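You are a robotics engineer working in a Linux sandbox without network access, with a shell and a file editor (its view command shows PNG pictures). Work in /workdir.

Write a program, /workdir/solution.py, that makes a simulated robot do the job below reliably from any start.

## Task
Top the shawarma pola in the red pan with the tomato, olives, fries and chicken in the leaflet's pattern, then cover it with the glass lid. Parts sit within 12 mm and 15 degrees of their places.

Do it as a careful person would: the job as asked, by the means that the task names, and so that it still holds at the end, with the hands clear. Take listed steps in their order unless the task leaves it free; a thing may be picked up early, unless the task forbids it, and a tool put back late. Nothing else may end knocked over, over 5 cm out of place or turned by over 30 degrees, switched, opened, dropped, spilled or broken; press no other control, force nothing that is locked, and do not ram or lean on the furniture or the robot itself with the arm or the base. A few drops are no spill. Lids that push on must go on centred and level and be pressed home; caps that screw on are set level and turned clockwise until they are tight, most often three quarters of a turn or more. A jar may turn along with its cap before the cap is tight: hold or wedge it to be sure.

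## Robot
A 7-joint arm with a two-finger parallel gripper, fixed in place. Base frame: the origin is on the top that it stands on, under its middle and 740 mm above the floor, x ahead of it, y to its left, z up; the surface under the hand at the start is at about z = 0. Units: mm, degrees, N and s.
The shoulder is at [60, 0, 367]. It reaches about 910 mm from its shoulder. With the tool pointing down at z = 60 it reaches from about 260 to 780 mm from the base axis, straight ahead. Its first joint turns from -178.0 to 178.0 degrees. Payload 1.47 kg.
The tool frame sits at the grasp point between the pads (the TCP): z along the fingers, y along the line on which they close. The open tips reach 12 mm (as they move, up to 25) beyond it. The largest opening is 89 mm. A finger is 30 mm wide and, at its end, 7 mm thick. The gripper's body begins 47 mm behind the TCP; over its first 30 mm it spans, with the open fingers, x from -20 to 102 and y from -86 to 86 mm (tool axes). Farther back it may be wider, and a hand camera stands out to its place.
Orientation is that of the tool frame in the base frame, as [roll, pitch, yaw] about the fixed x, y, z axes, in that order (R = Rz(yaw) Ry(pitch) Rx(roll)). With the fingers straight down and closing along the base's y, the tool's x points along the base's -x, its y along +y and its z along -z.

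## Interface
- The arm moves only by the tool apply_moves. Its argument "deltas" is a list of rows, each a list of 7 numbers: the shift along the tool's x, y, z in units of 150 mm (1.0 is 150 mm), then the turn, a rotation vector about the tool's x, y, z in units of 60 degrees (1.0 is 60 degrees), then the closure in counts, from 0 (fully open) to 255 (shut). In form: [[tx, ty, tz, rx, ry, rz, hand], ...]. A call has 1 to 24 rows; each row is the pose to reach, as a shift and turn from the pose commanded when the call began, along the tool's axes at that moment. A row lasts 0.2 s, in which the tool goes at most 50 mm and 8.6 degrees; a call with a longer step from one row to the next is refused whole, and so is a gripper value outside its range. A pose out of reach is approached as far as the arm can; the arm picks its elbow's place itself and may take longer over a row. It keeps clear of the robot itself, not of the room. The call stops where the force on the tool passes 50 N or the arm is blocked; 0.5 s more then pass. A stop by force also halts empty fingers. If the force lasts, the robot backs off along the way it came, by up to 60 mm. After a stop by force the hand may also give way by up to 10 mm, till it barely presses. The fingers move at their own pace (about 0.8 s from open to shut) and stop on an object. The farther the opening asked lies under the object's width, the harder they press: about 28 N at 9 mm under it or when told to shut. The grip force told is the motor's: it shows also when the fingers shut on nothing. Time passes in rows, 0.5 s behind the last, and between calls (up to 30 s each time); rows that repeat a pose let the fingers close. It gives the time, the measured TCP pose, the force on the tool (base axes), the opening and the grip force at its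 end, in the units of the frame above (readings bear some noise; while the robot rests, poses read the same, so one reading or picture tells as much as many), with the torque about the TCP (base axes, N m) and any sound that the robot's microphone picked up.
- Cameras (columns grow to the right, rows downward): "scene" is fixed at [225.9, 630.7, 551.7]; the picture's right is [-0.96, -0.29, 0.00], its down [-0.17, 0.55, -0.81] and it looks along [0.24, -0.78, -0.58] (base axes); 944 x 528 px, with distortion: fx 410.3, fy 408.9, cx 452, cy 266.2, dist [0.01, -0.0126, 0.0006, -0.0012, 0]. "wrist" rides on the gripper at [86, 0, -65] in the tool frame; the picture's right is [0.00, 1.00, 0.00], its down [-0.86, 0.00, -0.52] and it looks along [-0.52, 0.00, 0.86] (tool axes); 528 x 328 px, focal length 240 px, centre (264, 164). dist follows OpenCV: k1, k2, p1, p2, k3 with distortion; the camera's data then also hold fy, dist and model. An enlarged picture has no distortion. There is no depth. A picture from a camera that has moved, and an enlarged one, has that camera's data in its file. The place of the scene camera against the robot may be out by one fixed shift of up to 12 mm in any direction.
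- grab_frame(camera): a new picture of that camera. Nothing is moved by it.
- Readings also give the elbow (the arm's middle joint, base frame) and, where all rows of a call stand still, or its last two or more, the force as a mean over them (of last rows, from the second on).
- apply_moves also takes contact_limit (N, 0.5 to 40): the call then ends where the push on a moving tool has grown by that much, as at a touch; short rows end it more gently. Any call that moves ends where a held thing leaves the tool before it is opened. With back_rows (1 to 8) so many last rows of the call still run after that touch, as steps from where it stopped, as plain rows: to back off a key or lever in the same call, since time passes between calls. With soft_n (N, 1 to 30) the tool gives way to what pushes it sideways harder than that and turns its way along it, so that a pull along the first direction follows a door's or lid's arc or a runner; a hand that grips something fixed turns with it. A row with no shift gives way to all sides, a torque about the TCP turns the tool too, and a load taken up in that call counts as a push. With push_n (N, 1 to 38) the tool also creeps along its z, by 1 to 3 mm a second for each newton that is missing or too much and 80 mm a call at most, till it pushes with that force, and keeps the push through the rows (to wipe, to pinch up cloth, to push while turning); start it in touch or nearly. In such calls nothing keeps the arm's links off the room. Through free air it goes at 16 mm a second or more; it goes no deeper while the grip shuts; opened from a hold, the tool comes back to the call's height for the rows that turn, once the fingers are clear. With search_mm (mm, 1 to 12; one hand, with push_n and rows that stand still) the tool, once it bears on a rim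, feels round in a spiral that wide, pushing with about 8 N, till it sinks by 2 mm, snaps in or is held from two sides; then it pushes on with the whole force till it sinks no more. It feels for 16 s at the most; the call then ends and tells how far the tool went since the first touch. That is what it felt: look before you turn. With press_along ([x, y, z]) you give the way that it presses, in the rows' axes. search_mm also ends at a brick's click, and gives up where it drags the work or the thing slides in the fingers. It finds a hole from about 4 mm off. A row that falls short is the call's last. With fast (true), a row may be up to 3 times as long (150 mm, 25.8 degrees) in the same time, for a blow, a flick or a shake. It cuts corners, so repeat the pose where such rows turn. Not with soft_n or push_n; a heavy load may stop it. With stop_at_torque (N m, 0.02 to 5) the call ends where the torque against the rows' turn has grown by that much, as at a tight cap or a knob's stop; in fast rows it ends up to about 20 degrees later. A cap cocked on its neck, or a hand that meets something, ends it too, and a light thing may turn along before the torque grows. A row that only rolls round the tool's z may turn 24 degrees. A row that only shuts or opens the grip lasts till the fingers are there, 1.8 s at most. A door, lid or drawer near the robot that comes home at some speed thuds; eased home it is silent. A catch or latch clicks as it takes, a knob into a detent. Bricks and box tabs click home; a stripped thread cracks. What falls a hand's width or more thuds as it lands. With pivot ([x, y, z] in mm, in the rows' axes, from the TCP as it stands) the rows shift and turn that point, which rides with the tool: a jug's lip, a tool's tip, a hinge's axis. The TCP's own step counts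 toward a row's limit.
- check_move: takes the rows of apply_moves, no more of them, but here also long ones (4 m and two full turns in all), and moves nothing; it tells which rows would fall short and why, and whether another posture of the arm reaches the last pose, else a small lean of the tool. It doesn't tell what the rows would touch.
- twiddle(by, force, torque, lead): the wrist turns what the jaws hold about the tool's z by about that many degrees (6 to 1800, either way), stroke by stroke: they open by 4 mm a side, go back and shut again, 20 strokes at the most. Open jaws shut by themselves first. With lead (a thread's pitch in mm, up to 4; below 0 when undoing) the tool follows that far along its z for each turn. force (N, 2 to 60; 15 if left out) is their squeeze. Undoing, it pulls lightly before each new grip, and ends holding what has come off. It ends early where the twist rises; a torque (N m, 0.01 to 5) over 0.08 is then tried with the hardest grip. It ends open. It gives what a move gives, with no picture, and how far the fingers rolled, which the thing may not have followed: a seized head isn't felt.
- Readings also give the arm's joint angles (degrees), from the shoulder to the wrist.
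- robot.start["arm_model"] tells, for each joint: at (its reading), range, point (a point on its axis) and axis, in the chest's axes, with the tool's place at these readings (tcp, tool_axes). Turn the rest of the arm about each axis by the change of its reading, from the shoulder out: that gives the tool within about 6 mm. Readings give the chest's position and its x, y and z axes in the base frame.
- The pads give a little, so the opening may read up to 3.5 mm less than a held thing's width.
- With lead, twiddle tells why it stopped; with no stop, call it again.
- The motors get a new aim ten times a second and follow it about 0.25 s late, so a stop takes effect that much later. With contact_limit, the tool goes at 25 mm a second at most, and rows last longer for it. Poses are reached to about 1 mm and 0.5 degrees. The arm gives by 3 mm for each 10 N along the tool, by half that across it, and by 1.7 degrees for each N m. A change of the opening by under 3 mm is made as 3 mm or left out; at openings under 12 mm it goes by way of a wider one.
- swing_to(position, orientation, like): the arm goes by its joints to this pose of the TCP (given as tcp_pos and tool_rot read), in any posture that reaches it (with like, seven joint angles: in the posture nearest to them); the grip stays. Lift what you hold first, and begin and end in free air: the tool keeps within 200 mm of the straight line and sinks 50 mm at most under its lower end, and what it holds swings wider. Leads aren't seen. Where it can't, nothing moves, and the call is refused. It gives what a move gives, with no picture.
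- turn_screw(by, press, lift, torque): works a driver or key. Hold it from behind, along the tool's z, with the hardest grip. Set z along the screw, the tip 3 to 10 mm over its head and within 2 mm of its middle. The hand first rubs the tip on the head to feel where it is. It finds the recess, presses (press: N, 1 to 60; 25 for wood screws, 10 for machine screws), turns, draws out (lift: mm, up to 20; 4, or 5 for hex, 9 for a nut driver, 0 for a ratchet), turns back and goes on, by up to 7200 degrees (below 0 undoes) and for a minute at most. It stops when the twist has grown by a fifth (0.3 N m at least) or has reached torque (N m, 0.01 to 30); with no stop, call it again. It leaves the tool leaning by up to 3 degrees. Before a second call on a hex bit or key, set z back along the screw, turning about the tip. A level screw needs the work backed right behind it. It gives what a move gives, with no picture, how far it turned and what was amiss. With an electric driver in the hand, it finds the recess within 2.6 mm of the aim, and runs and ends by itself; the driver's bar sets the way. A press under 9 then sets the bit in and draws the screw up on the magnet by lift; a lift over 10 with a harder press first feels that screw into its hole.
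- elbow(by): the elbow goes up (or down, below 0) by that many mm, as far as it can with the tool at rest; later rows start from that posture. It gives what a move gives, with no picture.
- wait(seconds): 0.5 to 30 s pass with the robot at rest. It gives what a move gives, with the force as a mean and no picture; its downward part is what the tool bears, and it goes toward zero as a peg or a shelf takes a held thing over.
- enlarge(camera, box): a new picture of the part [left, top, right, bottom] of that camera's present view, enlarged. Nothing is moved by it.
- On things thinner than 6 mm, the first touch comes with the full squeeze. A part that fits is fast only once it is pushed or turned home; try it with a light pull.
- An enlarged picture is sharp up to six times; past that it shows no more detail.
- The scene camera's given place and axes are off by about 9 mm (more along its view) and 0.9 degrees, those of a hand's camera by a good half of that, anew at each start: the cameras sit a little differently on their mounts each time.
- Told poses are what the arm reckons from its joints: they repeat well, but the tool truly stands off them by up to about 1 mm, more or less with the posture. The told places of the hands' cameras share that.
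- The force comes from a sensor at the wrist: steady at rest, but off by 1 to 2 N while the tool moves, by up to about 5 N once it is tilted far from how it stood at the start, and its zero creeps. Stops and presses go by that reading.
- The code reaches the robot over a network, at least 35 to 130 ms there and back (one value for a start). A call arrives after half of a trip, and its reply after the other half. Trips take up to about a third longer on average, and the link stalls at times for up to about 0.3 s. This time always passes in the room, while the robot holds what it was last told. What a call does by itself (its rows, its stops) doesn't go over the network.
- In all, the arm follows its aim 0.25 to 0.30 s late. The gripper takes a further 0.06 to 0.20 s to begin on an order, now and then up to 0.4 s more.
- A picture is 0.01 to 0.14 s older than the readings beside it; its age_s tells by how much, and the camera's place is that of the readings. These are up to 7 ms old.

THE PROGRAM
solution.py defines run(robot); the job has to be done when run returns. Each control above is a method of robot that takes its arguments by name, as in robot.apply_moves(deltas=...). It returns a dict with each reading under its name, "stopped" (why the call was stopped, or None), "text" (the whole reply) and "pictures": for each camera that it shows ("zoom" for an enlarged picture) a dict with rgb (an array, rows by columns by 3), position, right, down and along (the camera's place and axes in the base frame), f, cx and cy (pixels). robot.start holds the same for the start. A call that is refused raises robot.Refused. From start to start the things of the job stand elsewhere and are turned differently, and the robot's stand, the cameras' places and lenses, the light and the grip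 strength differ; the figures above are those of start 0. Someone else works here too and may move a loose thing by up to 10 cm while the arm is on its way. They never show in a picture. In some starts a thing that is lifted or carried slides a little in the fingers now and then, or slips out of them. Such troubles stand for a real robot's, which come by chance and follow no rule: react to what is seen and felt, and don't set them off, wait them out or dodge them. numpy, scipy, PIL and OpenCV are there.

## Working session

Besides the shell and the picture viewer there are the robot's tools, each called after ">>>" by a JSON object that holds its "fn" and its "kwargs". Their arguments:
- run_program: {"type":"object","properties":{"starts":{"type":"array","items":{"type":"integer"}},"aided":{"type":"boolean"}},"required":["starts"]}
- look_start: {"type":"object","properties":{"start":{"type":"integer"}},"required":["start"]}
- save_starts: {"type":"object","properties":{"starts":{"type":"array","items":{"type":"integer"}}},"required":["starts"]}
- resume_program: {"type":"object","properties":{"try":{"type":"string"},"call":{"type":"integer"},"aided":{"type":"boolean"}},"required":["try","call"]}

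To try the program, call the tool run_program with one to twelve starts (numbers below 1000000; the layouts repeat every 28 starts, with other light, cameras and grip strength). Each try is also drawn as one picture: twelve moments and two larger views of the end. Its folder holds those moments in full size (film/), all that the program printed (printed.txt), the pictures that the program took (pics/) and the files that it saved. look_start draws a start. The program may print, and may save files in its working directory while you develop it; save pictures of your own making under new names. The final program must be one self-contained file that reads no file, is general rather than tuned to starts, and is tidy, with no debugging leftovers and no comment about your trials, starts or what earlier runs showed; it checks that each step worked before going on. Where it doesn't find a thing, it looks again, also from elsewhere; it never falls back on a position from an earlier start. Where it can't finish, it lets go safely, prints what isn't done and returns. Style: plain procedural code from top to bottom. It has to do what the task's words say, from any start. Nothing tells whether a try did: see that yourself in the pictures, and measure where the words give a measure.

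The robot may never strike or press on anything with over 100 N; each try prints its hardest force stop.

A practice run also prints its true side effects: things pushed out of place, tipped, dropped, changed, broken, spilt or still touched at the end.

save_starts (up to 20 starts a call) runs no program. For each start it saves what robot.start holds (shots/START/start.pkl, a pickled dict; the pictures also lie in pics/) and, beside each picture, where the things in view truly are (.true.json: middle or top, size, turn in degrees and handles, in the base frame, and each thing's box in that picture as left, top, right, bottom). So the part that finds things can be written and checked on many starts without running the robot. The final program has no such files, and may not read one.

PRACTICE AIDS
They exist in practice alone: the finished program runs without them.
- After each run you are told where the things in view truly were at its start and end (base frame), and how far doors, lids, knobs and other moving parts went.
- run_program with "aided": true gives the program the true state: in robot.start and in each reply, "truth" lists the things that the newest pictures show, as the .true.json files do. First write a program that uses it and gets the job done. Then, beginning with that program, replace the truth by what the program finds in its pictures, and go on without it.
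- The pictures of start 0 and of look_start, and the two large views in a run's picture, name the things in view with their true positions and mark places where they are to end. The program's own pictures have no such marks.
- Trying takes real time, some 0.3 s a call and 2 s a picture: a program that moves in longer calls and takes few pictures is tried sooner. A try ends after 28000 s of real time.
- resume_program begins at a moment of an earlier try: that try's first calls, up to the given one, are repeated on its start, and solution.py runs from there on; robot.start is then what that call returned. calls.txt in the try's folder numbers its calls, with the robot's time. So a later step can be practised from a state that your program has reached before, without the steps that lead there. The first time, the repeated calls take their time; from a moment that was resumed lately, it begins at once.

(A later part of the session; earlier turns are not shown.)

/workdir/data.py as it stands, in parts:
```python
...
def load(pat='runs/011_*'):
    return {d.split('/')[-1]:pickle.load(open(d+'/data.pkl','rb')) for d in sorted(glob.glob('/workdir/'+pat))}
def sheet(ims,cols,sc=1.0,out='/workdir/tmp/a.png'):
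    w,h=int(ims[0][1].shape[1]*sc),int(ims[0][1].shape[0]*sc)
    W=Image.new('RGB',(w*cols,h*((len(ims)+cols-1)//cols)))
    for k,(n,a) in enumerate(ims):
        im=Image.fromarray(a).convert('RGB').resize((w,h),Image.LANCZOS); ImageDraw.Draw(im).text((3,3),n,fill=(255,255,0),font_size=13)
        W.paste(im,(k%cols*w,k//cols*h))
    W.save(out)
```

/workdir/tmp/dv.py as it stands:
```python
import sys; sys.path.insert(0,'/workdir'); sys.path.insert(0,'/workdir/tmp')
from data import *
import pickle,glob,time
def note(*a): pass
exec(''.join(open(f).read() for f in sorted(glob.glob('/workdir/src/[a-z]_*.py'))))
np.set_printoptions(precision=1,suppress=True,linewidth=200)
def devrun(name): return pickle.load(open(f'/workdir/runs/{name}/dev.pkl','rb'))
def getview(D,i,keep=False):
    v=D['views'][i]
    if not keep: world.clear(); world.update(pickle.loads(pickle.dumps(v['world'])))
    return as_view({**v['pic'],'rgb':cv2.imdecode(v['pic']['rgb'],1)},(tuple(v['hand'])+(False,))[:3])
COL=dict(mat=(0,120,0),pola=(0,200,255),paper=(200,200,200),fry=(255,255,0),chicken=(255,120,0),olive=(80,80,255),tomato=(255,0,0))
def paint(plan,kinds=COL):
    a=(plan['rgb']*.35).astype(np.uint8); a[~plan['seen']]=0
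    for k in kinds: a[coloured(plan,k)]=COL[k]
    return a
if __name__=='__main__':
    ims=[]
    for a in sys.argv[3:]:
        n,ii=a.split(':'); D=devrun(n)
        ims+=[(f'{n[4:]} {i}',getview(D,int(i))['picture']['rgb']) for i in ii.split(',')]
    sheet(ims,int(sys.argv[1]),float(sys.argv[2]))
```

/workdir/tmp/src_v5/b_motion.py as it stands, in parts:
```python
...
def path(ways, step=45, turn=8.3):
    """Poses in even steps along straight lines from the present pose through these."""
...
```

>>> {"fn": "run_program", "kwargs": {"starts": [168,169,170,171,172,173,174,175,176,177,178,179]}}

```text
start 168: the program ran to its end; ended at 672 s after 505 calls; force stops 0; side effects: none; picture: runs/029_start168/film.png
truly, at the start (base frame, mm): red nonstick pan middle [553.0, -45.0, 38.0], turned -180.0 degrees; glass lid middle [843.0, -108.0, 40.0], turned 91.0 degrees; french fry middle [290.0, -327.0, 6.0], turned 123.0 degrees; chicken piece middle [383.0, 1.0, 18.0], turned -154.0 degrees; olive ring middle [413.0, 70.0, 15.0], turned 0.0 degrees; french fry middle [223.0, -180.0, 16.0], turned -175.0 degrees; chicken piece middle [273.0, -43.0, 18.0], turned 165.0 degrees; olive ring middle [362.0, -50.0, 15.0], turned -62.0 degrees; french fry middle [328.0, -138.0, 16.0], turned -179.0 degrees; chicken piece middle [198.0, -43.0, 18.0], turned 176.0 degrees; olive ring middle [313.0, 70.0, 15.0], turned 0.0 degrees; french fry middle [237.0, -144.0, 16.0], turned 177.0 degrees; chicken piece middle [271.0, 157.0, 8.0], turned -152.0 degrees; olive ring middle [250.0, 71.0, 15.0], turned 160.0 degrees; french fry middle [328.0, -96.0, 16.0], turned -176.0 degrees; chicken piece middle [273.0, 11.0, 18.0], turned -178.0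 degrees
truly, at the end (base frame, mm): red nonstick pan middle [553.0, -45.0, 38.0], turned 180.0 degrees; glass lid middle [553.0, -45.0, 89.0], turned 91.0 degrees; french fry middle [493.0, -79.0, 36.0], turned -150.0 degrees; chicken piece middle [641.0, -45.0, 38.0], turned 90.0 degrees; olive ring middle [577.0, -87.0, 35.0], turned 0.0 degrees; french fry middle [493.0, -9.0, 36.0], turned 150.0 degrees; chicken piece middle [596.0, -121.0, 38.0], turned 30.0 degrees; olive ring middle [602.0, -45.0, 35.0], turned -60.0 degrees; french fry middle [612.0, -79.0, 36.0], turned 150.0 degrees; chicken piece middle [464.0, -43.0, 38.0], turned -90.0 degrees; olive ring middle [576.0, -1.0, 35.0], turned 0.0 degrees; french fry middle [553.0, 23.0, 36.0], turned -90.0 degrees; chicken piece middle [508.0, -121.0, 38.0], turned -30.0 degrees; olive ring middle [529.0, -88.0, 35.0], turned 159.0 degrees; french fry middle [611.0, -12.0, 36.0], turned -150.0 degrees; chicken piece middle [597.0, 32.0, 38.0], turned 150.0 degrees
The pola is topped and covered.

start 169: the program ran to its end; ended at 596 s after 444 calls; force stops 0; side effects: none; picture: runs/029_start169/film.png
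truly, at the start (base frame, mm): red nonstick pan middle [553.0, -45.0, 38.0], turned -180.0 degrees; glass lid middle [843.0, -65.0, 40.0], turned 180.0 degrees; french fry middle [357.0, -207.0, 16.0], turned -152.0 degrees; chicken piece middle [393.0, -73.0, 18.0], turned 14.0 degrees; olive ring middle [349.0, -41.0, 15.0], turned 1.0 degrees; french fry middle [223.0, -180.0, 16.0], turned -175.0 degrees; chicken piece middle [288.0, -27.0, 18.0], turned -5.0 degrees; olive ring middle [397.0, 22.0, 15.0], turned -58.0 degrees; french fry middle [328.0, -138.0, 16.0], turned -179.0 degrees; chicken piece middle [214.0, -42.0, 18.0], turned 62.0 degrees; olive ring middle [273.0, 73.0, 15.0], turned 169.0 degrees; french fry middle [223.0, -138.0, 16.0], turned -177.0 degrees; chicken piece middle [394.0, -30.0, 18.0], turned -172.0 degrees; olive ring middle [264.0, 116.0, 15.0], turned -60.0 degrees; french fry middle [328.0, -96.0, 16.0], turned -176.0 degrees; chicken piece middle [322.0, 60.0, 18.0], turned -110.0 degrees
truly, at the end (base frame, mm): red nonstick pan middle [553.0, -45.0, 38.0], turned -180.0 degrees; glass lid middle [553.0, -45.0, 89.0], turned -180.0 degrees; french fry middle [555.0, 23.0, 36.0], turned -90.0 degrees; chicken piece middle [598.0, 30.0, 38.0], turned 151.0 degrees; olive ring middle [577.0, -88.0, 35.0], turned 16.0 degrees; french fry middle [493.0, -80.0, 36.0], turned -150.0 degrees; chicken piece middle [508.0, -120.0, 38.0], turned -30.0 degrees; olive ring middle [602.0, -45.0, 35.0], turned -59.0 degrees; french fry middle [612.0, -77.0, 36.0], turned 150.0 degrees; chicken piece middle [509.0, 31.0, 38.0], turned -150.0 degrees; olive ring middle [577.0, -2.0, 35.0], turned 165.0 degrees; french fry middle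 [494.0, -11.0, 36.0], turned 150.0 degrees; chicken piece middle [642.0, -46.0, 38.0], turned 90.0 degrees; olive ring middle [529.0, -88.0, 35.0], turned -60.0 degrees; french fry middle [611.0, -12.0, 36.0], turned -150.0 degrees; olive ring middle [529.0, -2.0, 35.0], turned 0.0 degrees
The pola is topped and covered.

start 170: the program ran to its end; ended at 615 s after 490 calls; force stops 0; side effects: none; picture: runs/029_start170/film.png
truly, at the start (base frame, mm): red nonstick pan middle [553.0, -95.0, 38.0], turned -180.0 degrees; glass lid middle [872.0, -45.0, 40.0], turned 90.0 degrees; french fry middle [221.0, -334.0, 6.0], turned -121.0 degrees; chicken piece middle [348.0, -93.0, 18.0], turned -180.0 degrees; olive ring middle [281.0, 83.0, 10.0], turned -166.0 degrees; french fry middle [223.0, -230.0, 16.0], turned -175.0 degrees; chicken piece middle [273.0, -93.0, 18.0], turned 165.0 degrees; olive ring middle [401.0, 84.0, 10.0], turned -51.0 degrees; french fry middle [328.0, -188.0, 16.0], turned -179.0 degrees; chicken piece middle [198.0, -93.0, 18.0], turned 176.0 degrees; olive ring middle [323.0, 30.0, 15.0], turned -48.0 degrees; french fry middle [223.0, -188.0, 16.0], turned -177.0 degrees; chicken piece middle [382.0, -36.0, 18.0], turned -30.0 degrees; olive ring middle [263.0, 32.0, 15.0], turned 0.0 degrees; french fry middle [328.0, -146.0, 16.0], turned -176.0 degrees; chicken piece middle [296.0, -31.0, 18.0], turned -126.0 degrees
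truly, at the end (base frame, mm): red nonstick pan middle [553.0, -95.0, 38.0], turned -180.0 degrees; glass lid middle [552.0, -94.0, 89.0], turned 89.0 degrees; french fry middle [496.0, -129.0, 36.0], turned -150.0 degrees; chicken piece middle [599.0, -171.0, 38.0], turned 31.0 degrees; olive ring middle [578.0, -56.0, 35.0], turned -165.0 degrees; french fry middle [494.0, -63.0, 36.0], turned 150.0 degrees; chicken piece middle [511.0, -173.0, 38.0], turned -30.0 degrees; olive ring middle [503.0, -96.0, 35.0], turned -73.0 degrees; french fry middle [610.0, -128.0, 36.0], turned 150.0 degrees; chicken piece middle [464.0, -93.0, 38.0], turned -89.0 degrees; olive ring middle [602.0, -96.0, 35.0], turned -46.0 degrees; french fry middle [554.0, -162.0, 36.0], turned 90.0 degrees; chicken piece middle [641.0, -95.0, 38.0], turned 91.0 degrees; olive ring middle [577.0, -138.0, 35.0], turned 1.0 degrees; french fry middle [610.0, -62.0, 36.0], turned -150.0 degrees; chicken piece middle [598.0, -19.0, 38.0], turned 151.0 degrees
The pola is topped and covered.

start 171: the program ran to its end; ended at 564 s after 454 calls; force stops 0; side effects: none; picture: runs/029_start171/film.png
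truly, at the start (base frame, mm): red nonstick pan middle [553.0, -45.0, 38.0], turned -180.0 degrees; glass lid middle [891.0, -67.0, 40.0], turned 175.0 degrees; french fry middle [244.0, -281.0, 6.0], turned -89.0 degrees; chicken piece middle [290.0, 120.0, 18.0], turned 169.0 degrees; olive ring middle [219.0, 133.0, 10.0], turned 176.0 degrees; french fry middle [223.0, -180.0, 16.0], turned -175.0 degrees; chicken piece middle [273.0, -43.0, 18.0], turned 165.0 degrees; olive ring middle [394.0, -45.0, 15.0], turned -149.0 degrees; french fry middle [306.0, -150.0, 16.0], turned 138.0 degrees; chicken piece middle [198.0, -43.0, 18.0], turned 176.0 degrees; olive ring middle [313.0, 70.0, 15.0], turned 0.0 degrees; french fry middle [223.0, -138.0, 16.0], turned -177.0 degrees; chicken piece middle [382.0, 33.0, 18.0], turned 11.0 degrees; olive ring middle [263.0, 82.0, 15.0], turned 0.0 degrees; french fry middle [328.0, -96.0, 16.0], turned -176.0 degrees; chicken piece middle [286.0, 25.0, 18.0], turned 96.0 degrees
truly, at the end (base frame, mm): red nonstick pan middle [553.0, -45.0, 38.0], turned 180.0 degrees; glass lid middle [552.0, -44.0, 89.0], turned 175.0 degrees; french fry middle [493.0, -80.0, 36.0], turned 30.0 degrees; chicken piece middle [510.0, -121.0, 38.0], turned -29.0 degrees; olive ring middle [528.0, -2.0, 35.0], turned -159.0 degrees; french fry middle [495.0, -12.0, 36.0], turned 151.0 degrees; chicken piece middle [596.0, 32.0, 38.0], turned 150.0 degrees; olive ring middle [602.0, -45.0, 35.0], turned -149.0 degrees; french fry middle [613.0, -78.0, 36.0], turned 151.0 degrees; chicken piece middle [465.0, -45.0, 38.0], turned -89.0 degrees; french fry middle [553.0, -111.0, 36.0], turned 90.0 degrees; chicken piece middle [642.0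, -45.0, 38.0], turned 91.0 degrees; olive ring middle [578.0, -2.0, 35.0], turned 1.0 degrees; french fry middle [612.0, -10.0, 36.0], turned -149.0 degrees; olive ring middle [530.0, -88.0, 35.0], turned 1.0 degrees; french fry middle [554.0, 22.0, 36.0], turned 91.0 degrees
The pola is topped and covered.

start 172: the program ran to its end; ended at 627 s after 486 calls; force stops 0; side effects: none; picture: runs/029_start172/film.png
truly, at the start (base frame, mm): red nonstick pan middle [553.0, -45.0, 38.0], turned -180.0 degrees; glass lid middle [898.0, -85.0, 40.0], turned -4.0 degrees; french fry middle [294.0, -362.0, 6.0], turned 172.0 degrees; chicken piece middle [393.0, -75.0, 18.0], turned -1.0 degrees; olive ring middle [389.0, 139.0, 9.0], turned -178.0 degrees; french fry middle [223.0, -180.0, 16.0], turned -175.0 degrees; chicken piece middle [273.0, -43.0, 18.0], turned 165.0 degrees; olive ring middle [402.0, -14.0, 15.0], turned 64.0 degrees; french fry middle [328.0, -138.0, 16.0], turned -179.0 degrees; chicken piece middle [198.0, -43.0, 18.0], turned 176.0 degrees; olive ring middle [334.0, 89.0, 15.0], turned -10.0 degrees; french fry middle [223.0, -138.0, 16.0], turned -177.0 degrees; chicken piece middle [379.0, 30.0, 18.0], turned -168.0 degrees; olive ring middle [263.0, 82.0, 15.0], turned 0.0 degrees; french fry middle [332.0, -41.0, 16.0], turned 48.0 degrees; chicken piece middle [273.0, 11.0, 18.0], turned -178.0 degrees
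truly, at the end (base frame, mm): red nonstick pan middle [553.0, -45.0, 38.0], turned 180.0 degrees; glass lid middle [552.0, -44.0, 89.0], turned -4.0 degrees; french fry middle [492.0, -80.0, 36.0], turned -150.0 degrees; chicken piece middle [597.0, 31.0, 38.0], turned 151.0 degrees; olive ring middle [529.0, -90.0, 35.0], turned 134.0 degrees; french fry middle [494.0, -11.0, 36.0], turned 150.0 degrees; chicken piece middle [465.0, -46.0, 38.0], turned -90.0 degrees; olive ring middle [602.0, -46.0, 35.0], turned 63.0 degrees; french fry middle [611.0, -11.0, 36.0], turned -150.0 degrees; chicken piece middle [511.0, 33.0, 38.0], turned -150.0 degrees; olive ring middle [577.0, -88.0, 35.0], turned -14.0 degrees; french fry middle [553.0, -113.0, 36.0], turned 90.0 degrees; chicken piece middle [640.0, -46.0, 38.0], turned 90.0 degrees; olive ring middle [577.0, -3.0, 35.0], turned 0.0 degrees; french fry middle [611.0, -79.0, 36.0], turned -30.0 degrees; chicken piece middle [596.0, -121.0, 38.0], turned 29.0 degrees
The pola is topped and covered.

start 173: the program ran to its end; ended at 581 s after 449 calls; force stops 0; side effects: none; picture: runs/029_start173/film.png
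truly, at the start (base frame, mm): red nonstick pan middle [553.0, -45.0, 38.0], turned -180.0 degrees; glass lid middle [843.0, -65.0, 40.0], turned 180.0 degrees; french fry middle [289.0, -306.0, 6.0], turned 100.0 degrees; chicken piece middle [348.0, -43.0, 18.0], turned -180.0 degrees; olive ring middle [322.0, 134.0, 9.0], turned 0.0 degrees; french fry middle [249.0, -189.0, 16.0], turned -149.0 degrees; chicken piece middle [273.0, -43.0, 18.0], turned 165.0 degrees; olive ring middle [392.0, -46.0, 15.0], turned -98.0 degrees; french fry middle [328.0, -138.0, 16.0], turned -179.0 degrees; chicken piece middle [198.0, -43.0, 18.0], turned 176.0 degrees; olive ring middle [313.0, 70.0, 15.0], turned 0.0 degrees; french fry middle [223.0, -138.0, 16.0], turned -177.0 degrees; chicken piece middle [348.0, 11.0, 18.0], turned 168.0 degrees; olive ring middle [216.0, 120.0, 15.0], turned 168.0 degrees; french fry middle [328.0, -96.0, 16.0], turned -176.0 degrees; chicken piece middle [273.0, 11.0, 18.0], turned -178.0 degrees
truly, at the end (base frame, mm): red nonstick pan middle [553.0, -45.0, 38.0], turned 180.0 degrees; glass lid middle [553.0, -45.0, 89.0], turned -180.0 degrees; french fry middle [493.0, -79.0, 36.0], turned -150.0 degrees; chicken piece middle [641.0, -44.0, 38.0], turned 90.0 degrees; olive ring middle [528.0, -87.0, 35.0], turned -74.0 degrees; french fry middle [554.0, -113.0, 36.0], turned -90.0 degrees; chicken piece middle [596.0, 32.0, 38.0], turned 150.0 degrees; olive ring middle [602.0, -45.0, 35.0], turned -99.0 degrees; french fry middle [612.0, -78.0, 36.0], turned 150.0 degrees; chicken piece middle [510.0, 32.0, 38.0], turned -150.0 degrees; olive ring middle [578.0, -87.0, 35.0], turned 0.0 degrees; french fry middle [494.0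, -11.0, 36.0], turned 150.0 degrees; chicken piece middle [598.0, -121.0, 38.0], turned 30.0 degrees; olive ring middle [528.0, -1.0, 35.0], turned 166.0 degrees; french fry middle [612.0, -12.0, 36.0], turned -150.0 degrees; chicken piece middle [510.0, -121.0, 38.0], turned -30.0 degrees
The pola is topped and covered.

start 174: the program ran to its end; ended at 753 s after 556 calls; force stops 0; side effects: none; picture: runs/029_start174/film.png
truly, at the start (base frame, mm): red nonstick pan middle [553.0, -45.0, 38.0], turned -180.0 degrees; glass lid middle [886.0, -42.0, 40.0], turned 180.0 degrees; french fry middle [243.0, -270.0, 6.0], turned -1.0 degrees; chicken piece middle [385.0, 7.0, 18.0], turned 176.0 degrees; olive ring middle [413.0, 70.0, 15.0], turned 0.0 degrees; french fry middle [223.0, -180.0, 16.0], turned -175.0 degrees; chicken piece middle [273.0, -43.0, 18.0], turned 165.0 degrees; olive ring middle [377.0, 65.0, 15.0], turned 137.0 degrees; french fry middle [328.0, -138.0, 16.0], turned -179.0 degrees; chicken piece middle [211.0, -31.0, 18.0], turned -20.0 degrees; olive ring middle [300.0, 96.0, 15.0], turned -30.0 degrees; french fry middle [223.0, -138.0, 16.0], turned -177.0 degrees; chicken piece middle [400.0, 160.0, 8.0], turned -7.0 degrees; olive ring middle [245.0, 12.0, 15.0], turned -1.0 degrees; french fry middle [328.0, -96.0, 16.0], turned -176.0 degrees; chicken piece middle [290.0, 22.0, 18.0], turned 26.0 degrees
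truly, at the end (base frame, mm): red nonstick pan middle [553.0, -45.0, 38.0], turned 180.0 degrees; glass lid middle [553.0, -46.0, 89.0], turned 180.0 degrees; french fry middle [495.0, -79.0, 36.0], turned 30.0 degrees; chicken piece middle [641.0, -45.0, 38.0], turned 90.0 degrees; olive ring middle [577.0, -87.0, 35.0], turned -1.0 degrees; french fry middle [494.0, -12.0, 36.0], turned 150.0 degrees; chicken piece middle [597.0, -122.0, 38.0], turned 30.0 degrees; olive ring middle [602.0, -46.0, 35.0], turned 138.0 degrees; french fry middle [610.0, -78.0, 36.0], turned 150.0 degrees; chicken piece middle [510.0, -124.0, 38.0], turned -31.0 degrees; olive ring middle [578.0, -2.0, 35.0], turned -30.0 degrees; french fry middle [553.0, -112.0, 36.0], turned 90.0 degrees; chicken piece middle [465.0, -44.0, 38.0], turned -90.0 degrees; olive ring middle [528.0, -89.0, 35.0], turned 0.0 degrees; french fry middle [611.0, -11.0, 36.0], turned -150.0 degrees; chicken piece middle [598.0, 31.0, 38.0], turned 150.0 degrees
The pola is topped and covered.

start 175: the program ran to its end; ended at 592 s after 446 calls; force stops 0; side effects: none; picture: runs/029_start175/film.png
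truly, at the start (base frame, mm): red nonstick pan middle [553.0, -45.0, 38.0], turned -180.0 degrees; glass lid middle [851.0, -93.0, 40.0], turned -176.0 degrees; french fry middle [264.0, -284.0, 6.0], turned 180.0 degrees; chicken piece middle [397.0, 5.0, 18.0], turned 86.0 degrees; olive ring middle [400.0, 119.0, 15.0], turned -164.0 degrees; french fry middle [223.0, -180.0, 16.0], turned -175.0 degrees; chicken piece middle [273.0, -43.0, 18.0], turned 165.0 degrees; olive ring middle [354.0, -57.0, 15.0], turned 28.0 degrees; french fry middle [314.0, -140.0, 16.0], turned -22.0 degrees; chicken piece middle [198.0, -43.0, 18.0], turned 176.0 degrees; olive ring middle [313.0, 70.0, 15.0], turned 0.0 degrees; french fry middle [232.0, -129.0, 16.0], turned -172.0 degrees; chicken piece middle [348.0, 11.0, 18.0], turned 168.0 degrees; olive ring middle [207.0, 120.0, 15.0], turned 137.0 degrees; french fry middle [328.0, -96.0, 16.0], turned -176.0 degrees; chicken piece middle [273.0, 11.0, 18.0], turned -178.0 degrees
truly, at the end (base frame, mm): red nonstick pan middle [553.0, -45.0, 38.0], turned -180.0 degrees; glass lid middle [552.0, -46.0, 89.0], turned -176.0 degrees; french fry middle [493.0, -81.0, 36.0], turned -150.0 degrees; chicken piece middle [641.0, -46.0, 38.0], turned 90.0 degrees; french fry middle [494.0, -11.0, 36.0], turned 150.0 degrees; chicken piece middle [598.0, 31.0, 38.0], turned 150.0 degrees; olive ring middle [601.0, -44.0, 35.0], turned 30.0 degrees; french fry middle [611.0, -78.0, 36.0], turned -30.0 degrees; chicken piece middle [509.0, 33.0, 38.0], turned -149.0 degrees; olive ring middle [577.0, -2.0, 35.0], turned 0.0 degrees; french fry middle [553.0, -112.0, 36.0], turned 90.0 degrees; chicken piece middle [595.0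, -122.0, 38.0], turned 30.0 degrees; olive ring middle [527.0, -2.0, 35.0], turned 135.0 degrees; french fry middle [611.0, -12.0, 36.0], turned -150.0 degrees; chicken piece middle [509.0, -121.0, 38.0], turned -30.0 degrees; olive ring middle [527.0, -87.0, 35.0], turned 0.0 degrees
The pola is topped and covered.

start 176: the program ran to its end; ended at 633 s after 476 calls; force stops 0; side effects: none; picture: runs/029_start176/film.png
truly, at the start (base frame, mm): red nonstick pan middle [553.0, -45.0, 38.0], turned -180.0 degrees; glass lid middle [843.0, -65.0, 40.0], turned -180.0 degrees; french fry middle [309.0, -277.0, 6.0], turned -162.0 degrees; chicken piece middle [372.0, -35.0, 18.0], turned -152.0 degrees; olive ring middle [403.0, 84.0, 15.0], turned -51.0 degrees; french fry middle [223.0, -180.0, 16.0], turned -175.0 degrees; chicken piece middle [294.0, -46.0, 18.0], turned -128.0 degrees; olive ring middle [347.0, 139.0, 9.0], turned -178.0 degrees; french fry middle [307.0, -154.0, 16.0], turned 95.0 degrees; chicken piece middle [220.0, -50.0, 18.0], turned 134.0 degrees; olive ring middle [313.0, 70.0, 15.0], turned 0.0 degrees; french fry middle [223.0, -138.0, 16.0], turned -177.0 degrees; chicken piece middle [371.0, 35.0, 18.0], turned 70.0 degrees; olive ring middle [263.0, 82.0, 15.0], turned 0.0 degrees; french fry middle [328.0, -96.0, 16.0], turned -176.0 degrees; chicken piece middle [273.0, 11.0, 18.0], turned -178.0 degrees
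truly, at the end (base frame, mm): red nonstick pan middle [553.0, -45.0, 38.0], turned 180.0 degrees; glass lid middle [552.0, -44.0, 89.0], turned -180.0 degrees; french fry middle [494.0, -11.0, 36.0], turned 150.0 degrees; chicken piece middle [640.0, -46.0, 38.0], turned 90.0 degrees; olive ring middle [502.0, -44.0, 35.0], turned -53.0 degrees; french fry middle [493.0, -80.0, 36.0], turned -150.0 degrees; chicken piece middle [598.0, 31.0, 38.0], turned 150.0 degrees; olive ring middle [528.0, -87.0, 35.0], turned -90.0 degrees; french fry middle [613.0, -79.0, 36.0], turned 150.0 degrees; chicken piece middle [509.0, 33.0, 38.0], turned -149.0 degrees; olive ring middle [601.0, -45.0, 35.0], turned 0.0 degrees; french fry middle [554.0, -114.0, 36.0], turned 90.0 degrees; chicken piece middle [597.0, -122.0, 38.0], turned 30.0 degrees; olive ring middle [578.0, -2.0, 35.0], turned 0.0 degrees; french fry middle [610.0, -10.0, 36.0], turned -150.0 degrees; chicken piece middle [508.0, -120.0, 38.0], turned -30.0 degrees
The pola is topped and covered.

start 177: the program ran to its end; ended at 623 s after 481 calls; force stops 0; side effects: none; picture: runs/029_start177/film.png
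truly, at the start (base frame, mm): red nonstick pan middle [553.0, -45.0, 38.0], turned -180.0 degrees; glass lid middle [904.0, -77.0, 40.0], turned -94.0 degrees; french fry middle [192.0, -294.0, 6.0], turned -27.0 degrees; chicken piece middle [344.0, -61.0, 18.0], turned 175.0 degrees; olive ring middle [395.0, 34.0, 15.0], turned 68.0 degrees; french fry middle [223.0, -180.0, 16.0], turned -175.0 degrees; chicken piece middle [273.0, -43.0, 18.0], turned 165.0 degrees; olive ring middle [281.0, 139.0, 9.0], turned 177.0 degrees; french fry middle [337.0, -145.0, 16.0], turned 166.0 degrees; chicken piece middle [198.0, -43.0, 18.0], turned 176.0 degrees; olive ring middle [336.0, -13.0, 15.0], turned 177.0 degrees; french fry middle [223.0, -138.0, 16.0], turned -177.0 degrees; chicken piece middle [391.0, 138.0, 12.0], turned -174.0 degrees; olive ring middle [250.0, 50.0, 15.0], turned -112.0 degrees; french fry middle [328.0, -96.0, 16.0], turned -176.0 degrees; chicken piece middle [292.0, 5.0, 18.0], turned 99.0 degrees
truly, at the end (base frame, mm): red nonstick pan middle [553.0, -45.0, 38.0], turned 180.0 degrees; glass lid middle [551.0, -48.0, 92.0], turned -94.0 degrees; french fry middle [493.0, -80.0, 36.0], turned 29.0 degrees; chicken piece middle [641.0, -47.0, 38.0], turned 90.0 degrees; olive ring middle [602.0, -46.0, 35.0], turned 66.0 degrees; french fry middle [494.0, -11.0, 36.0], turned 149.0 degrees; chicken piece middle [510.0, -122.0, 38.0], turned -30.0 degrees; olive ring middle [503.0, -43.0, 35.0], turned -166.0 degrees; french fry middle [611.0, -79.0, 36.0], turned 149.0 degrees; chicken piece middle [464.0, -45.0, 38.0], turned -89.0 degrees; french fry middle [552.0, -112.0, 36.0], turned 90.0 degrees; chicken piece middle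 [598.0, -121.0, 38.0], turned 29.0 degrees; olive ring middle [577.0, -3.0, 35.0], turned -110.0 degrees; french fry middle [611.0, -12.0, 36.0], turned -151.0 degrees; chicken piece middle [596.0, 30.0, 38.0], turned 149.0 degrees; olive ring middle [528.0, -2.0, 35.0], turned 104.0 degrees
The pola is topped and covered.

start 178: the program ran to its end; ended at 593 s after 465 calls; force stops 0; side effects: none; picture: runs/029_start178/film.png
truly, at the start (base frame, mm): red nonstick pan middle [553.0, -45.0, 38.0], turned -180.0 degrees; glass lid middle [873.0, 27.0, 40.0], turned 79.0 degrees; french fry middle [306.0, -199.0, 16.0], turned -112.0 degrees; chicken piece middle [373.0, 122.0, 18.0], turned -75.0 degrees; olive ring middle [341.0, 30.0, 15.0], turned -117.0 degrees; french fry middle [223.0, -180.0, 16.0], turned -175.0 degrees; chicken piece middle [273.0, -43.0, 18.0], turned 165.0 degrees; olive ring middle [328.0, 112.0, 15.0], turned -162.0 degrees; french fry middle [328.0, -138.0, 16.0], turned -179.0 degrees; chicken piece middle [220.0, -46.0, 18.0], turned 39.0 degrees; olive ring middle [316.0, -9.0, 15.0], turned -162.0 degrees; french fry middle [223.0, -138.0, 16.0], turned -177.0 degrees; chicken piece middle [396.0, 4.0, 18.0], turned -120.0 degrees; olive ring middle [266.0, 51.0, 15.0], turned 140.0 degrees; french fry middle [328.0, -96.0, 16.0], turned -176.0 degrees; chicken piece middle [273.0, 11.0, 18.0], turned -178.0 degrees
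truly, at the end (base frame, mm): red nonstick pan middle [553.0, -45.0, 38.0], turned -180.0 degrees; glass lid middle [551.0, -44.0, 89.0], turned 80.0 degrees; french fry middle [610.0, -11.0, 36.0], turned 30.0 degrees; olive ring middle [601.0, -45.0, 35.0], turned -115.0 degrees; french fry middle [493.0, -80.0, 36.0], turned -150.0 degrees; chicken piece middle [597.0, 29.0, 38.0], turned 150.0 degrees; olive ring middle [528.0, -88.0, 35.0], turned -162.0 degrees; french fry middle [611.0, -79.0, 36.0], turned 150.0 degrees; chicken piece middle [507.0, 31.0, 38.0], turned -150.0 degrees; olive ring middle [576.0, -89.0, 35.0], turned -162.0 degrees; french fry middle [495.0, -12.0, 36.0], turned 150.0 degrees; chicken piece middle [642.0, -46.0, 38.0], turned 90.0 degrees; olive ring middle [577.0, -4.0, 35.0], turned 142.0 degrees; french fry middle [552.0, 23.0, 36.0], turned 90.0 degrees; chicken piece middle [508.0, -121.0, 38.0], turned -30.0 degrees; olive ring middle [503.0, -45.0, 35.0], turned 0.0 degrees
The pola is topped and covered.

start 179: the program ran to its end; ended at 616 s after 447 calls; force stops 0; side effects: none; picture: runs/029_start179/film.png
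truly, at the start (base frame, mm): red nonstick pan middle [553.0, -45.0, 38.0], turned -180.0 degrees; glass lid middle [860.0, 21.0, 40.0], turned 90.0 degrees; french fry middle [323.0, -343.0, 6.0], turned 10.0 degrees; chicken piece middle [348.0, -43.0, 18.0], turned -180.0 degrees; olive ring middle [391.0, -1.0, 15.0], turned -177.0 degrees; french fry middle [223.0, -180.0, 16.0], turned -175.0 degrees; chicken piece middle [273.0, -43.0, 18.0], turned 165.0 degrees; olive ring middle [373.0, 112.0, 15.0], turned 71.0 degrees; french fry middle [328.0, -138.0, 16.0], turned -179.0 degrees; chicken piece middle [198.0, -43.0, 18.0], turned 176.0 degrees; olive ring middle [304.0, 50.0, 15.0], turned -145.0 degrees; french fry middle [223.0, -138.0, 16.0], turned -177.0 degrees; chicken piece middle [323.0, 117.0, 18.0], turned -103.0 degrees; olive ring middle [263.0, 82.0, 15.0], turned 0.0 degrees; french fry middle [311.0, -111.0, 16.0], turned -178.0 degrees; chicken piece middle [273.0, 11.0, 18.0], turned -178.0 degrees
truly, at the end (base frame, mm): red nonstick pan middle [553.0, -45.0, 38.0], turned 180.0 degrees; glass lid middle [552.0, -46.0, 89.0], turned 90.0 degrees; french fry middle [494.0, -79.0, 36.0], turned 30.0 degrees; chicken piece middle [640.0, -44.0, 38.0], turned 90.0 degrees; olive ring middle [602.0, -46.0, 35.0], turned -175.0 degrees; french fry middle [497.0, -12.0, 36.0], turned 150.0 degrees; chicken piece middle [598.0, -120.0, 38.0], turned 30.0 degrees; olive ring middle [577.0, -88.0, 35.0], turned 71.0 degrees; french fry middle [610.0, -12.0, 36.0], turned -150.0 degrees; chicken piece middle [510.0, 32.0, 38.0], turned -150.0 degrees; olive ring middle [577.0, -2.0, 35.0], turned -148.0 degrees; french fry middle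 [554.0, -112.0, 36.0], turned 90.0 degrees; chicken piece middle [508.0, -120.0, 38.0], turned -30.0 degrees; olive ring middle [529.0, -88.0, 35.0], turned 0.0 degrees; french fry middle [611.0, -79.0, 36.0], turned 150.0 degrees; chicken piece middle [598.0, 30.0, 38.0], turned 149.0 degrees
The pola is topped and covered.
```

```bash
cd /workdir && md5sum solution.py final_v1.py && ls runs/029_start177 runs/029_start177/film && tail -32 runs/029_start177/calls.txt | cut -c1-260 && ls runs/029_start177/pics | tail -12; cat tmp/ends.py
```

```text
2795bec2c56cc1d0652a15bd762d3dcb  solution.py
2795bec2c56cc1d0652a15bd762d3dcb  final_v1.py
runs/029_start177:
calls.txt
film
film.png
pics
printed.txt
solution.py

runs/029_start177/film:
00_0s.png
01_23s.png
02_46s.png
03_83s.png
04_112s.png
05_144s.png
06_185s.png
07_233s.png
08_294s.png
09_410s.png
10_511s.png
11_623s.png
450 578.9 s apply_moves
451 579.0 s grab_frame
452 579.8 s check_move
453 580.8 s apply_moves
454 580.9 s grab_frame
455 581.5 s check_move
456 584.7 s apply_moves
457 584.8 s grab_frame
458 585.0 s check_move
459 586.8 s apply_moves
460 586.9 s grab_frame
461 587.1 s check_move
462 588.6 s apply_moves
463 591.1 s apply_moves
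464 592.5 s apply_moves
465 597.9 s apply_moves
466 599.6 s apply_moves
467 599.6 s grab_frame
468 600.5 s apply_moves
469 604.0 s apply_moves
470 605.2 s apply_moves
471 606.4 s apply_moves
472 609.3 s apply_moves
473 612.3 s swing_to
474 612.4 s check_move
475 613.4 s apply_moves
476 613.5 s grab_frame
477 613.7 s check_move
478 617.7 s apply_moves
479 617.8 s grab_frame
480 622.0 s apply_moves
481 623.0 s swing_to
500_wrist.json
500_wrist.png
503_wrist.json
503_wrist.png
506_wrist.json
506_wrist.png
514_wrist.json
514_wrist.png
523_wrist.json
523_wrist.png
526_wrist.json
526_wrist.png
from dv import *
ims=[]
for r in sorted(glob.glob(f'runs/{sys.argv[1]}_start*'),key=lambda s:int(s.split('start')[1])):
    n=r[5:]; D=devrun(n); L=open(f'{r}/log.txt').read().splitlines()
    k=max(i for i,l in enumerate(L) if ' map ' in l); i=[int(l.split()[3]) for l in L[:k] if l.split()[2:3]==['view']][-1]
    v=getview(D,i); p=flatten(v,world['pan'],135,0.75,z=38); ims.append((n[4:],p['rgb'].astype(np.uint8)))
sheet(ims,4,1)
```

View /workdir/runs/029_start177/film.png

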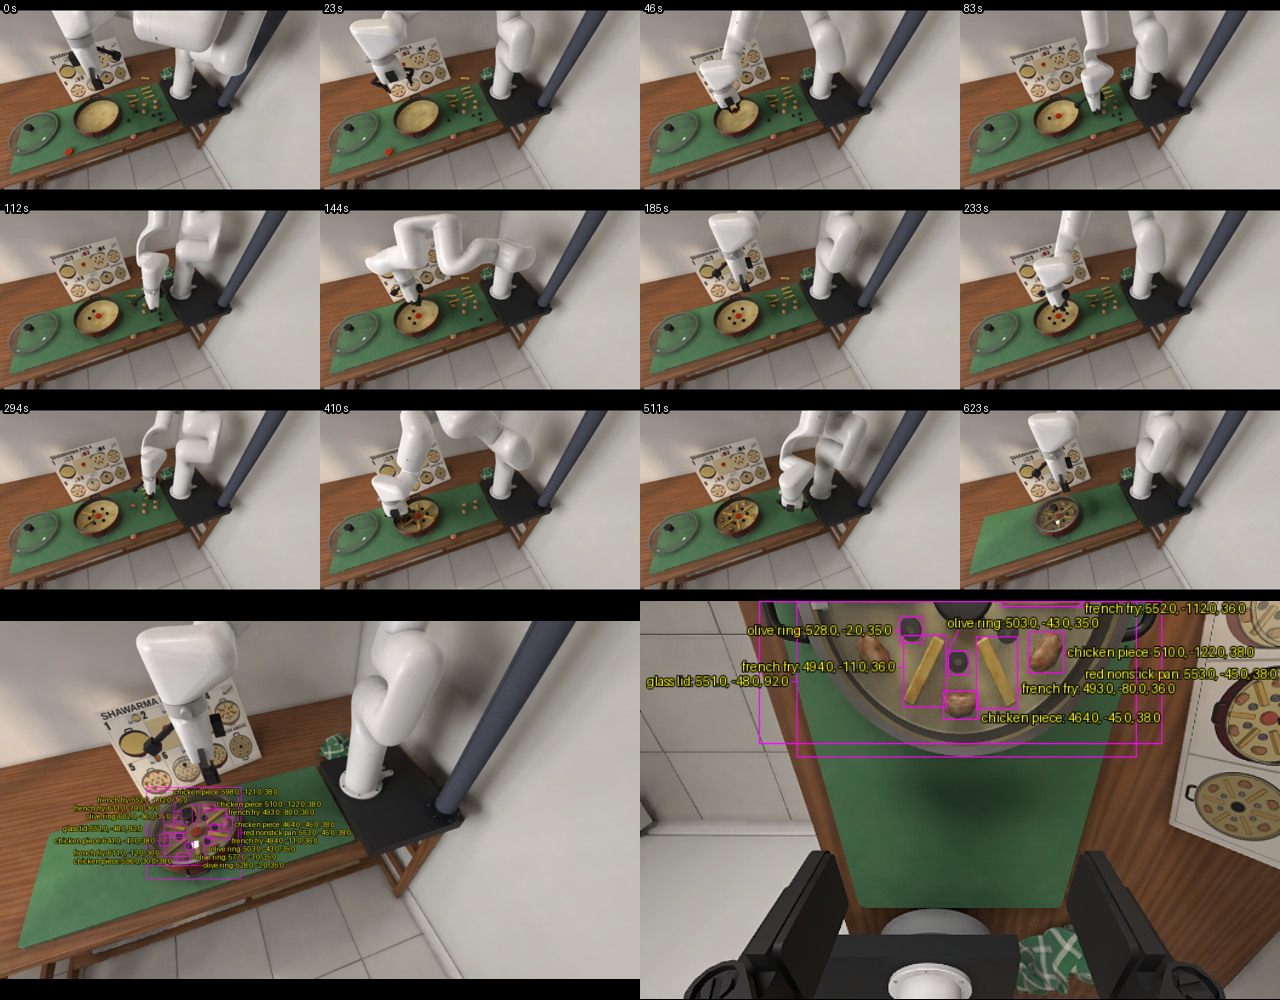

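```bash
cd /workdir && python3 - <<'E'
from PIL import Image
import json
d='runs/029_start177/pics/'
ims=[Image.open(d+f'{n}_wrist.png').convert('RGB') for n in (503,506,514,523,526)]
W=Image.new('RGB',(528*3,328*2))
for i,im in enumerate(ims): W.paste(im,(528*(i%3),328*(i//3)))
W.save('tmp/lid177.png')
for n in (503,506,514,523,526): print(n,json.load(open(d+f'{n}_wrist.json')))
E
cat dev.py | head -70
```

```text
503 {'position': [895.7, -76.6, 289.6], 'right': [-0.0048, -1.0, 0.005], 'down': [-0.961, 0.006, 0.2767], 'along': [-0.2767, -0.0035, -0.961], 'f': 239.5, 'cx': 264.0, 'cy': 164.0, 'age_s': 0.114}
506 {'position': [805.6, -30.2, 224.2], 'right': [-0.0908, -0.9677, 0.235], 'down': [-0.9689, 0.0314, -0.2454], 'along': [0.2301, -0.2499, -0.9405], 'f': 239.5, 'cx': 264.0, 'cy': 164.0, 'age_s': 0.105}
514 {'position': [566.8, -47.2, 253.8], 'right': [-0.0882, -0.9961, -0.0009], 'down': [-0.9843, 0.0872, -0.1532], 'along': [0.1527, -0.0126, -0.9882], 'f': 239.5, 'cx': 264.0, 'cy': 164.0, 'age_s': 0.124}
523 {'position': [600.1, -45.7, 333.0], 'right': [-0.0002, -1.0, 0.0028], 'down': [-0.8564, 0.0017, 0.5163], 'along': [-0.5163, -0.0023, -0.8564], 'f': 239.5, 'cx': 264.0, 'cy': 164.0, 'age_s': 0.106}
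526 {'position': [488.2, -59.8, 296.7], 'right': [-0.835, 0.4821, -0.2652], 'down': [0.3053, 0.807, 0.5054], 'along': [0.4577, 0.3411, -0.8211], 'f': 239.5, 'cx': 264.0, 'cy': 164.0, 'age_s': 0.111}


# ---------------------------------------------------------------- dev hooks
import pickle, time, traceback
np.set_printoptions(precision=1, suppress=True, linewidth=200)
DEV = {'t': 0, 'views': [], 'truth': [], 'log': None, 'final': [], 'budget': 1100, 'real': 8000, 't0': time.time()}
def note(*a):
    if DEV['log'] is None: DEV['log'] = open('log.txt', 'w')
    print(f"{DEV['t']:6.1f} c{DEV.get('n',0)}", *[round(float(x), 2) if isinstance(x, (float, np.floating)) else x for x in a], file=DEV['log'], flush=True)
def dev_move(reply, target, options):
    DEV['t'] = reply['t']; DEV['grip'] = reply['finger_force']; off = arm['pose'] - target
    if reply['stopped'] or np.abs(off).max() > 2.5:
        note('  move', (reply['stopped'] or '')[:60], 'to', target, 'off', off, 'F', reply['force'], 'J', reply['joint angles'])
    DEV.setdefault('moves', []).append((reply['t'], target, off, reply['joint angles'], reply['force'], reply['grip_width'], reply['elbow']))
def dev_view(view):
    pic = view['picture']
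    ok, png = cv2.imencode('.png', pic['rgb'])
    DEV['views'].append(dict(t=DEV['t'], pic={**pic, 'rgb': png}, hand=view['hand'], truth=DEV['truth'], world=pickle.loads(pickle.dumps(world))))
    note('  view', len(DEV['views']) - 1, view['hand'][0], 'zoom' if pic['f'] > 300 else '')
def dev_near(middle, kind):
    T = [t for t in DEV['truth'] if kind[:3] in t['name']]
    return min(T, key=lambda t: length(np.array(t['centre'][:2]) - middle[:2]), default=None)
def dev_truth(fit):
    t = dev_near(fit['middle'], fit['kind'])
    if t: note('   truth err', fit['middle'] - t['centre'], 'yaw', t['yaw'], 'err', round(wrap(bearing(fit['axes'][:, 0]) - t['yaw'], 180), 1), 'tilt', t['tilt'])
def dev_map():
    note('map', ' '.join(f"{p['kind'][:3]}{p['middle'].round().astype(int).tolist()}{p['share']:.2f}{'L' if p.get('laid') else ''}" for p in world['pieces']))
def dev_final():
    dev_map()
    print('laid', {k: PATTERN[k][0] - len(empty_slots(k)) for k in SIZES}, 't', DEV['t'])
class Budget(Exception): pass
class Spy:
    def __init__(s, robot): s.r = robot; s.start = robot.start; s.Refused = robot.Refused
    def __getattr__(s, name):
        def call(**kw):
            if DEV['t'] > DEV['budget'] or time.time() - DEV['t0'] > DEV['real']: raise Budget()
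            reply = getattr(s.r, name)(**kw); DEV['n'] = DEV.get('n', 0) + 1
            if name in ('grab_frame', 'enlarge'): DEV['truth'] = reply.get('truth') or []
            if name == 'check_move' and 'would fall short' in reply: note('  short', reply['would fall short'][:110])
            return reply
        return call
job = run
def run(robot):
    t = time.time()
    try: job(Spy(robot))
    except Budget: print('OUT OF BUDGET'); dev_map()
    except Exception: note(traceback.format_exc()); print(traceback.format_exc()[-600:])
    pickle.dump({k: v for k, v in DEV.items() if k != 'log'}, open('dev.pkl', 'wb')); note('real', time.time() - t, 'cpu', time.process_time())
```

View /workdir/tmp/lid177.png

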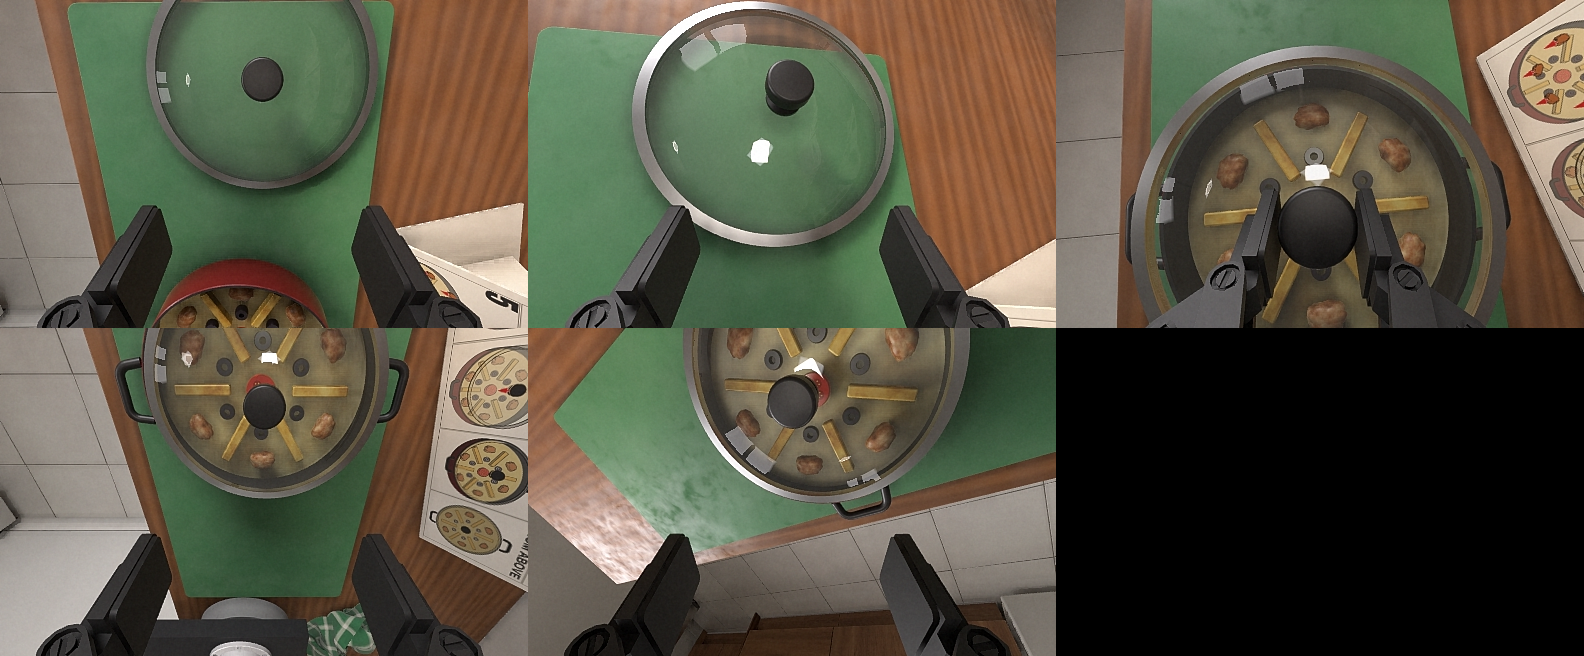

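```bash
cd /workdir && cat > tmp/ends2.py <<'E'
"""sheet of the pan just before the lid for non-dev runs: picks the latest picture that frames the whole pola, flattened; slots drawn from the true pan place"""
import sys,glob,json,re,numpy as np,cv2
from PIL import Image,ImageDraw
sys.path.insert(0,'/workdir')
run=sys.argv[1]; pans={int(a.split('=')[0]):tuple(map(float,a.split('=')[1].split(','))) for a in sys.argv[2:]}
tiles=[]
for r in sorted(glob.glob(f'/workdir/runs/{run}_start*'),key=lambda s:int(s.split('start')[1])):
    n=int(r.split('start')[1]); pan=np.array(pans.get(n,(553,-45)))
    fs=sorted(glob.glob(r+'/pics/*_wrist.json'),key=lambda f:int(f.split('/')[-1].split('_')[0]))
    best=None
    cands=[]
    for f in fs[-14:]:
        j=json.load(open(f)); A=np.array([j['right'],j['down'],j['along']]).T; o=np.array(j['position'])
        a=np.radians(np.arange(0,360,15)); P=np.c_[pan[0]+108*np.cos(a),pan[1]+108*np.sin(a),np.full(len(a),38)]
        s=(P-o)@A; px=s[:,:2]/s[:,2:]*j['f']+[j['cx'],j['cy']]
        ins=((px[:,0]>0)&(px[:,0]<528)&(px[:,1]>0)&(px[:,1]<300)).mean()
        cands.append((ins,f,j,A,o))
    k=len(cands)-1
    # the views taken before the lid was fetched come before the first far view
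    far=[i for i,c in enumerate(cands) if c[4][0]>pan[0]+200]
    pool=cands[:far[-2] if len(far)>1 else -5][-4:]
    ins,f,j,A,o=max(pool,key=lambda c:c[0]+0.1*abs(c[3][2,2]))
    t=np.arange(-130,130.1,0.65); Y,X=np.meshgrid(pan[1]-t,pan[0]-t)
    s=(np.dstack([X,Y,np.full_like(X,40)])-o)@A; px=(s[...,:2]/s[...,2:]*j['f']+[j['cx'],j['cy']]).astype(np.float32)
    im=Image.fromarray(cv2.remap(np.array(Image.open(f[:-4]+'png').convert('RGB')),px,None,cv2.INTER_CUBIC))
    ImageDraw.Draw(im).text((4,4),f"{n} {f.split('/')[-1][:4]}",fill='yellow'); tiles.append(im)
w=tiles[0].size[0]; W=Image.new('RGB',(4*w,w*((len(tiles)+3)//4)))
for i,im in enumerate(tiles): W.paste(im,(w*(i%4),w*(i//4)))
W.save('/workdir/tmp/sheet.png')
E
python3 tmp/ends2.py 029 170=553,-95; for r in 021 022 028; do grep -h -i "lid\|carry" runs/${r}_start*/log.txt 2>/dev/null | head -0; done; grep -n "dev" src/g_job.py | tail -12
```

```text
362:    note('FLIP', plan is not None)  # dev
386:    note('misfit', kind, index, round(error, 2))  # dev
400:    dev_final()  # dev
436:        note('lid', foot, again)  # dev
442:            note('PAN MOVED UNDER LID', fit)  # dev
448:        note('lid levels', gaps.argmin(), gaps.min(), best, gaps[best], steep[best], slanted[best])  # dev
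473:        note('LID BLOCKED')  # dev
476:    note('lid gripped', grasp, arm['width'], DEV['grip'])  # dev
482:        note('LID LOST')  # dev
486:    note('held knob', share, knob, world['lid'])  # dev
493:    note('seated', arm['pose'], arm['pose'] - drop, arm['width'])  # dev
501:        note('lid at', foot, None if foot is None else foot[:2] - world['pan'])  # dev
```

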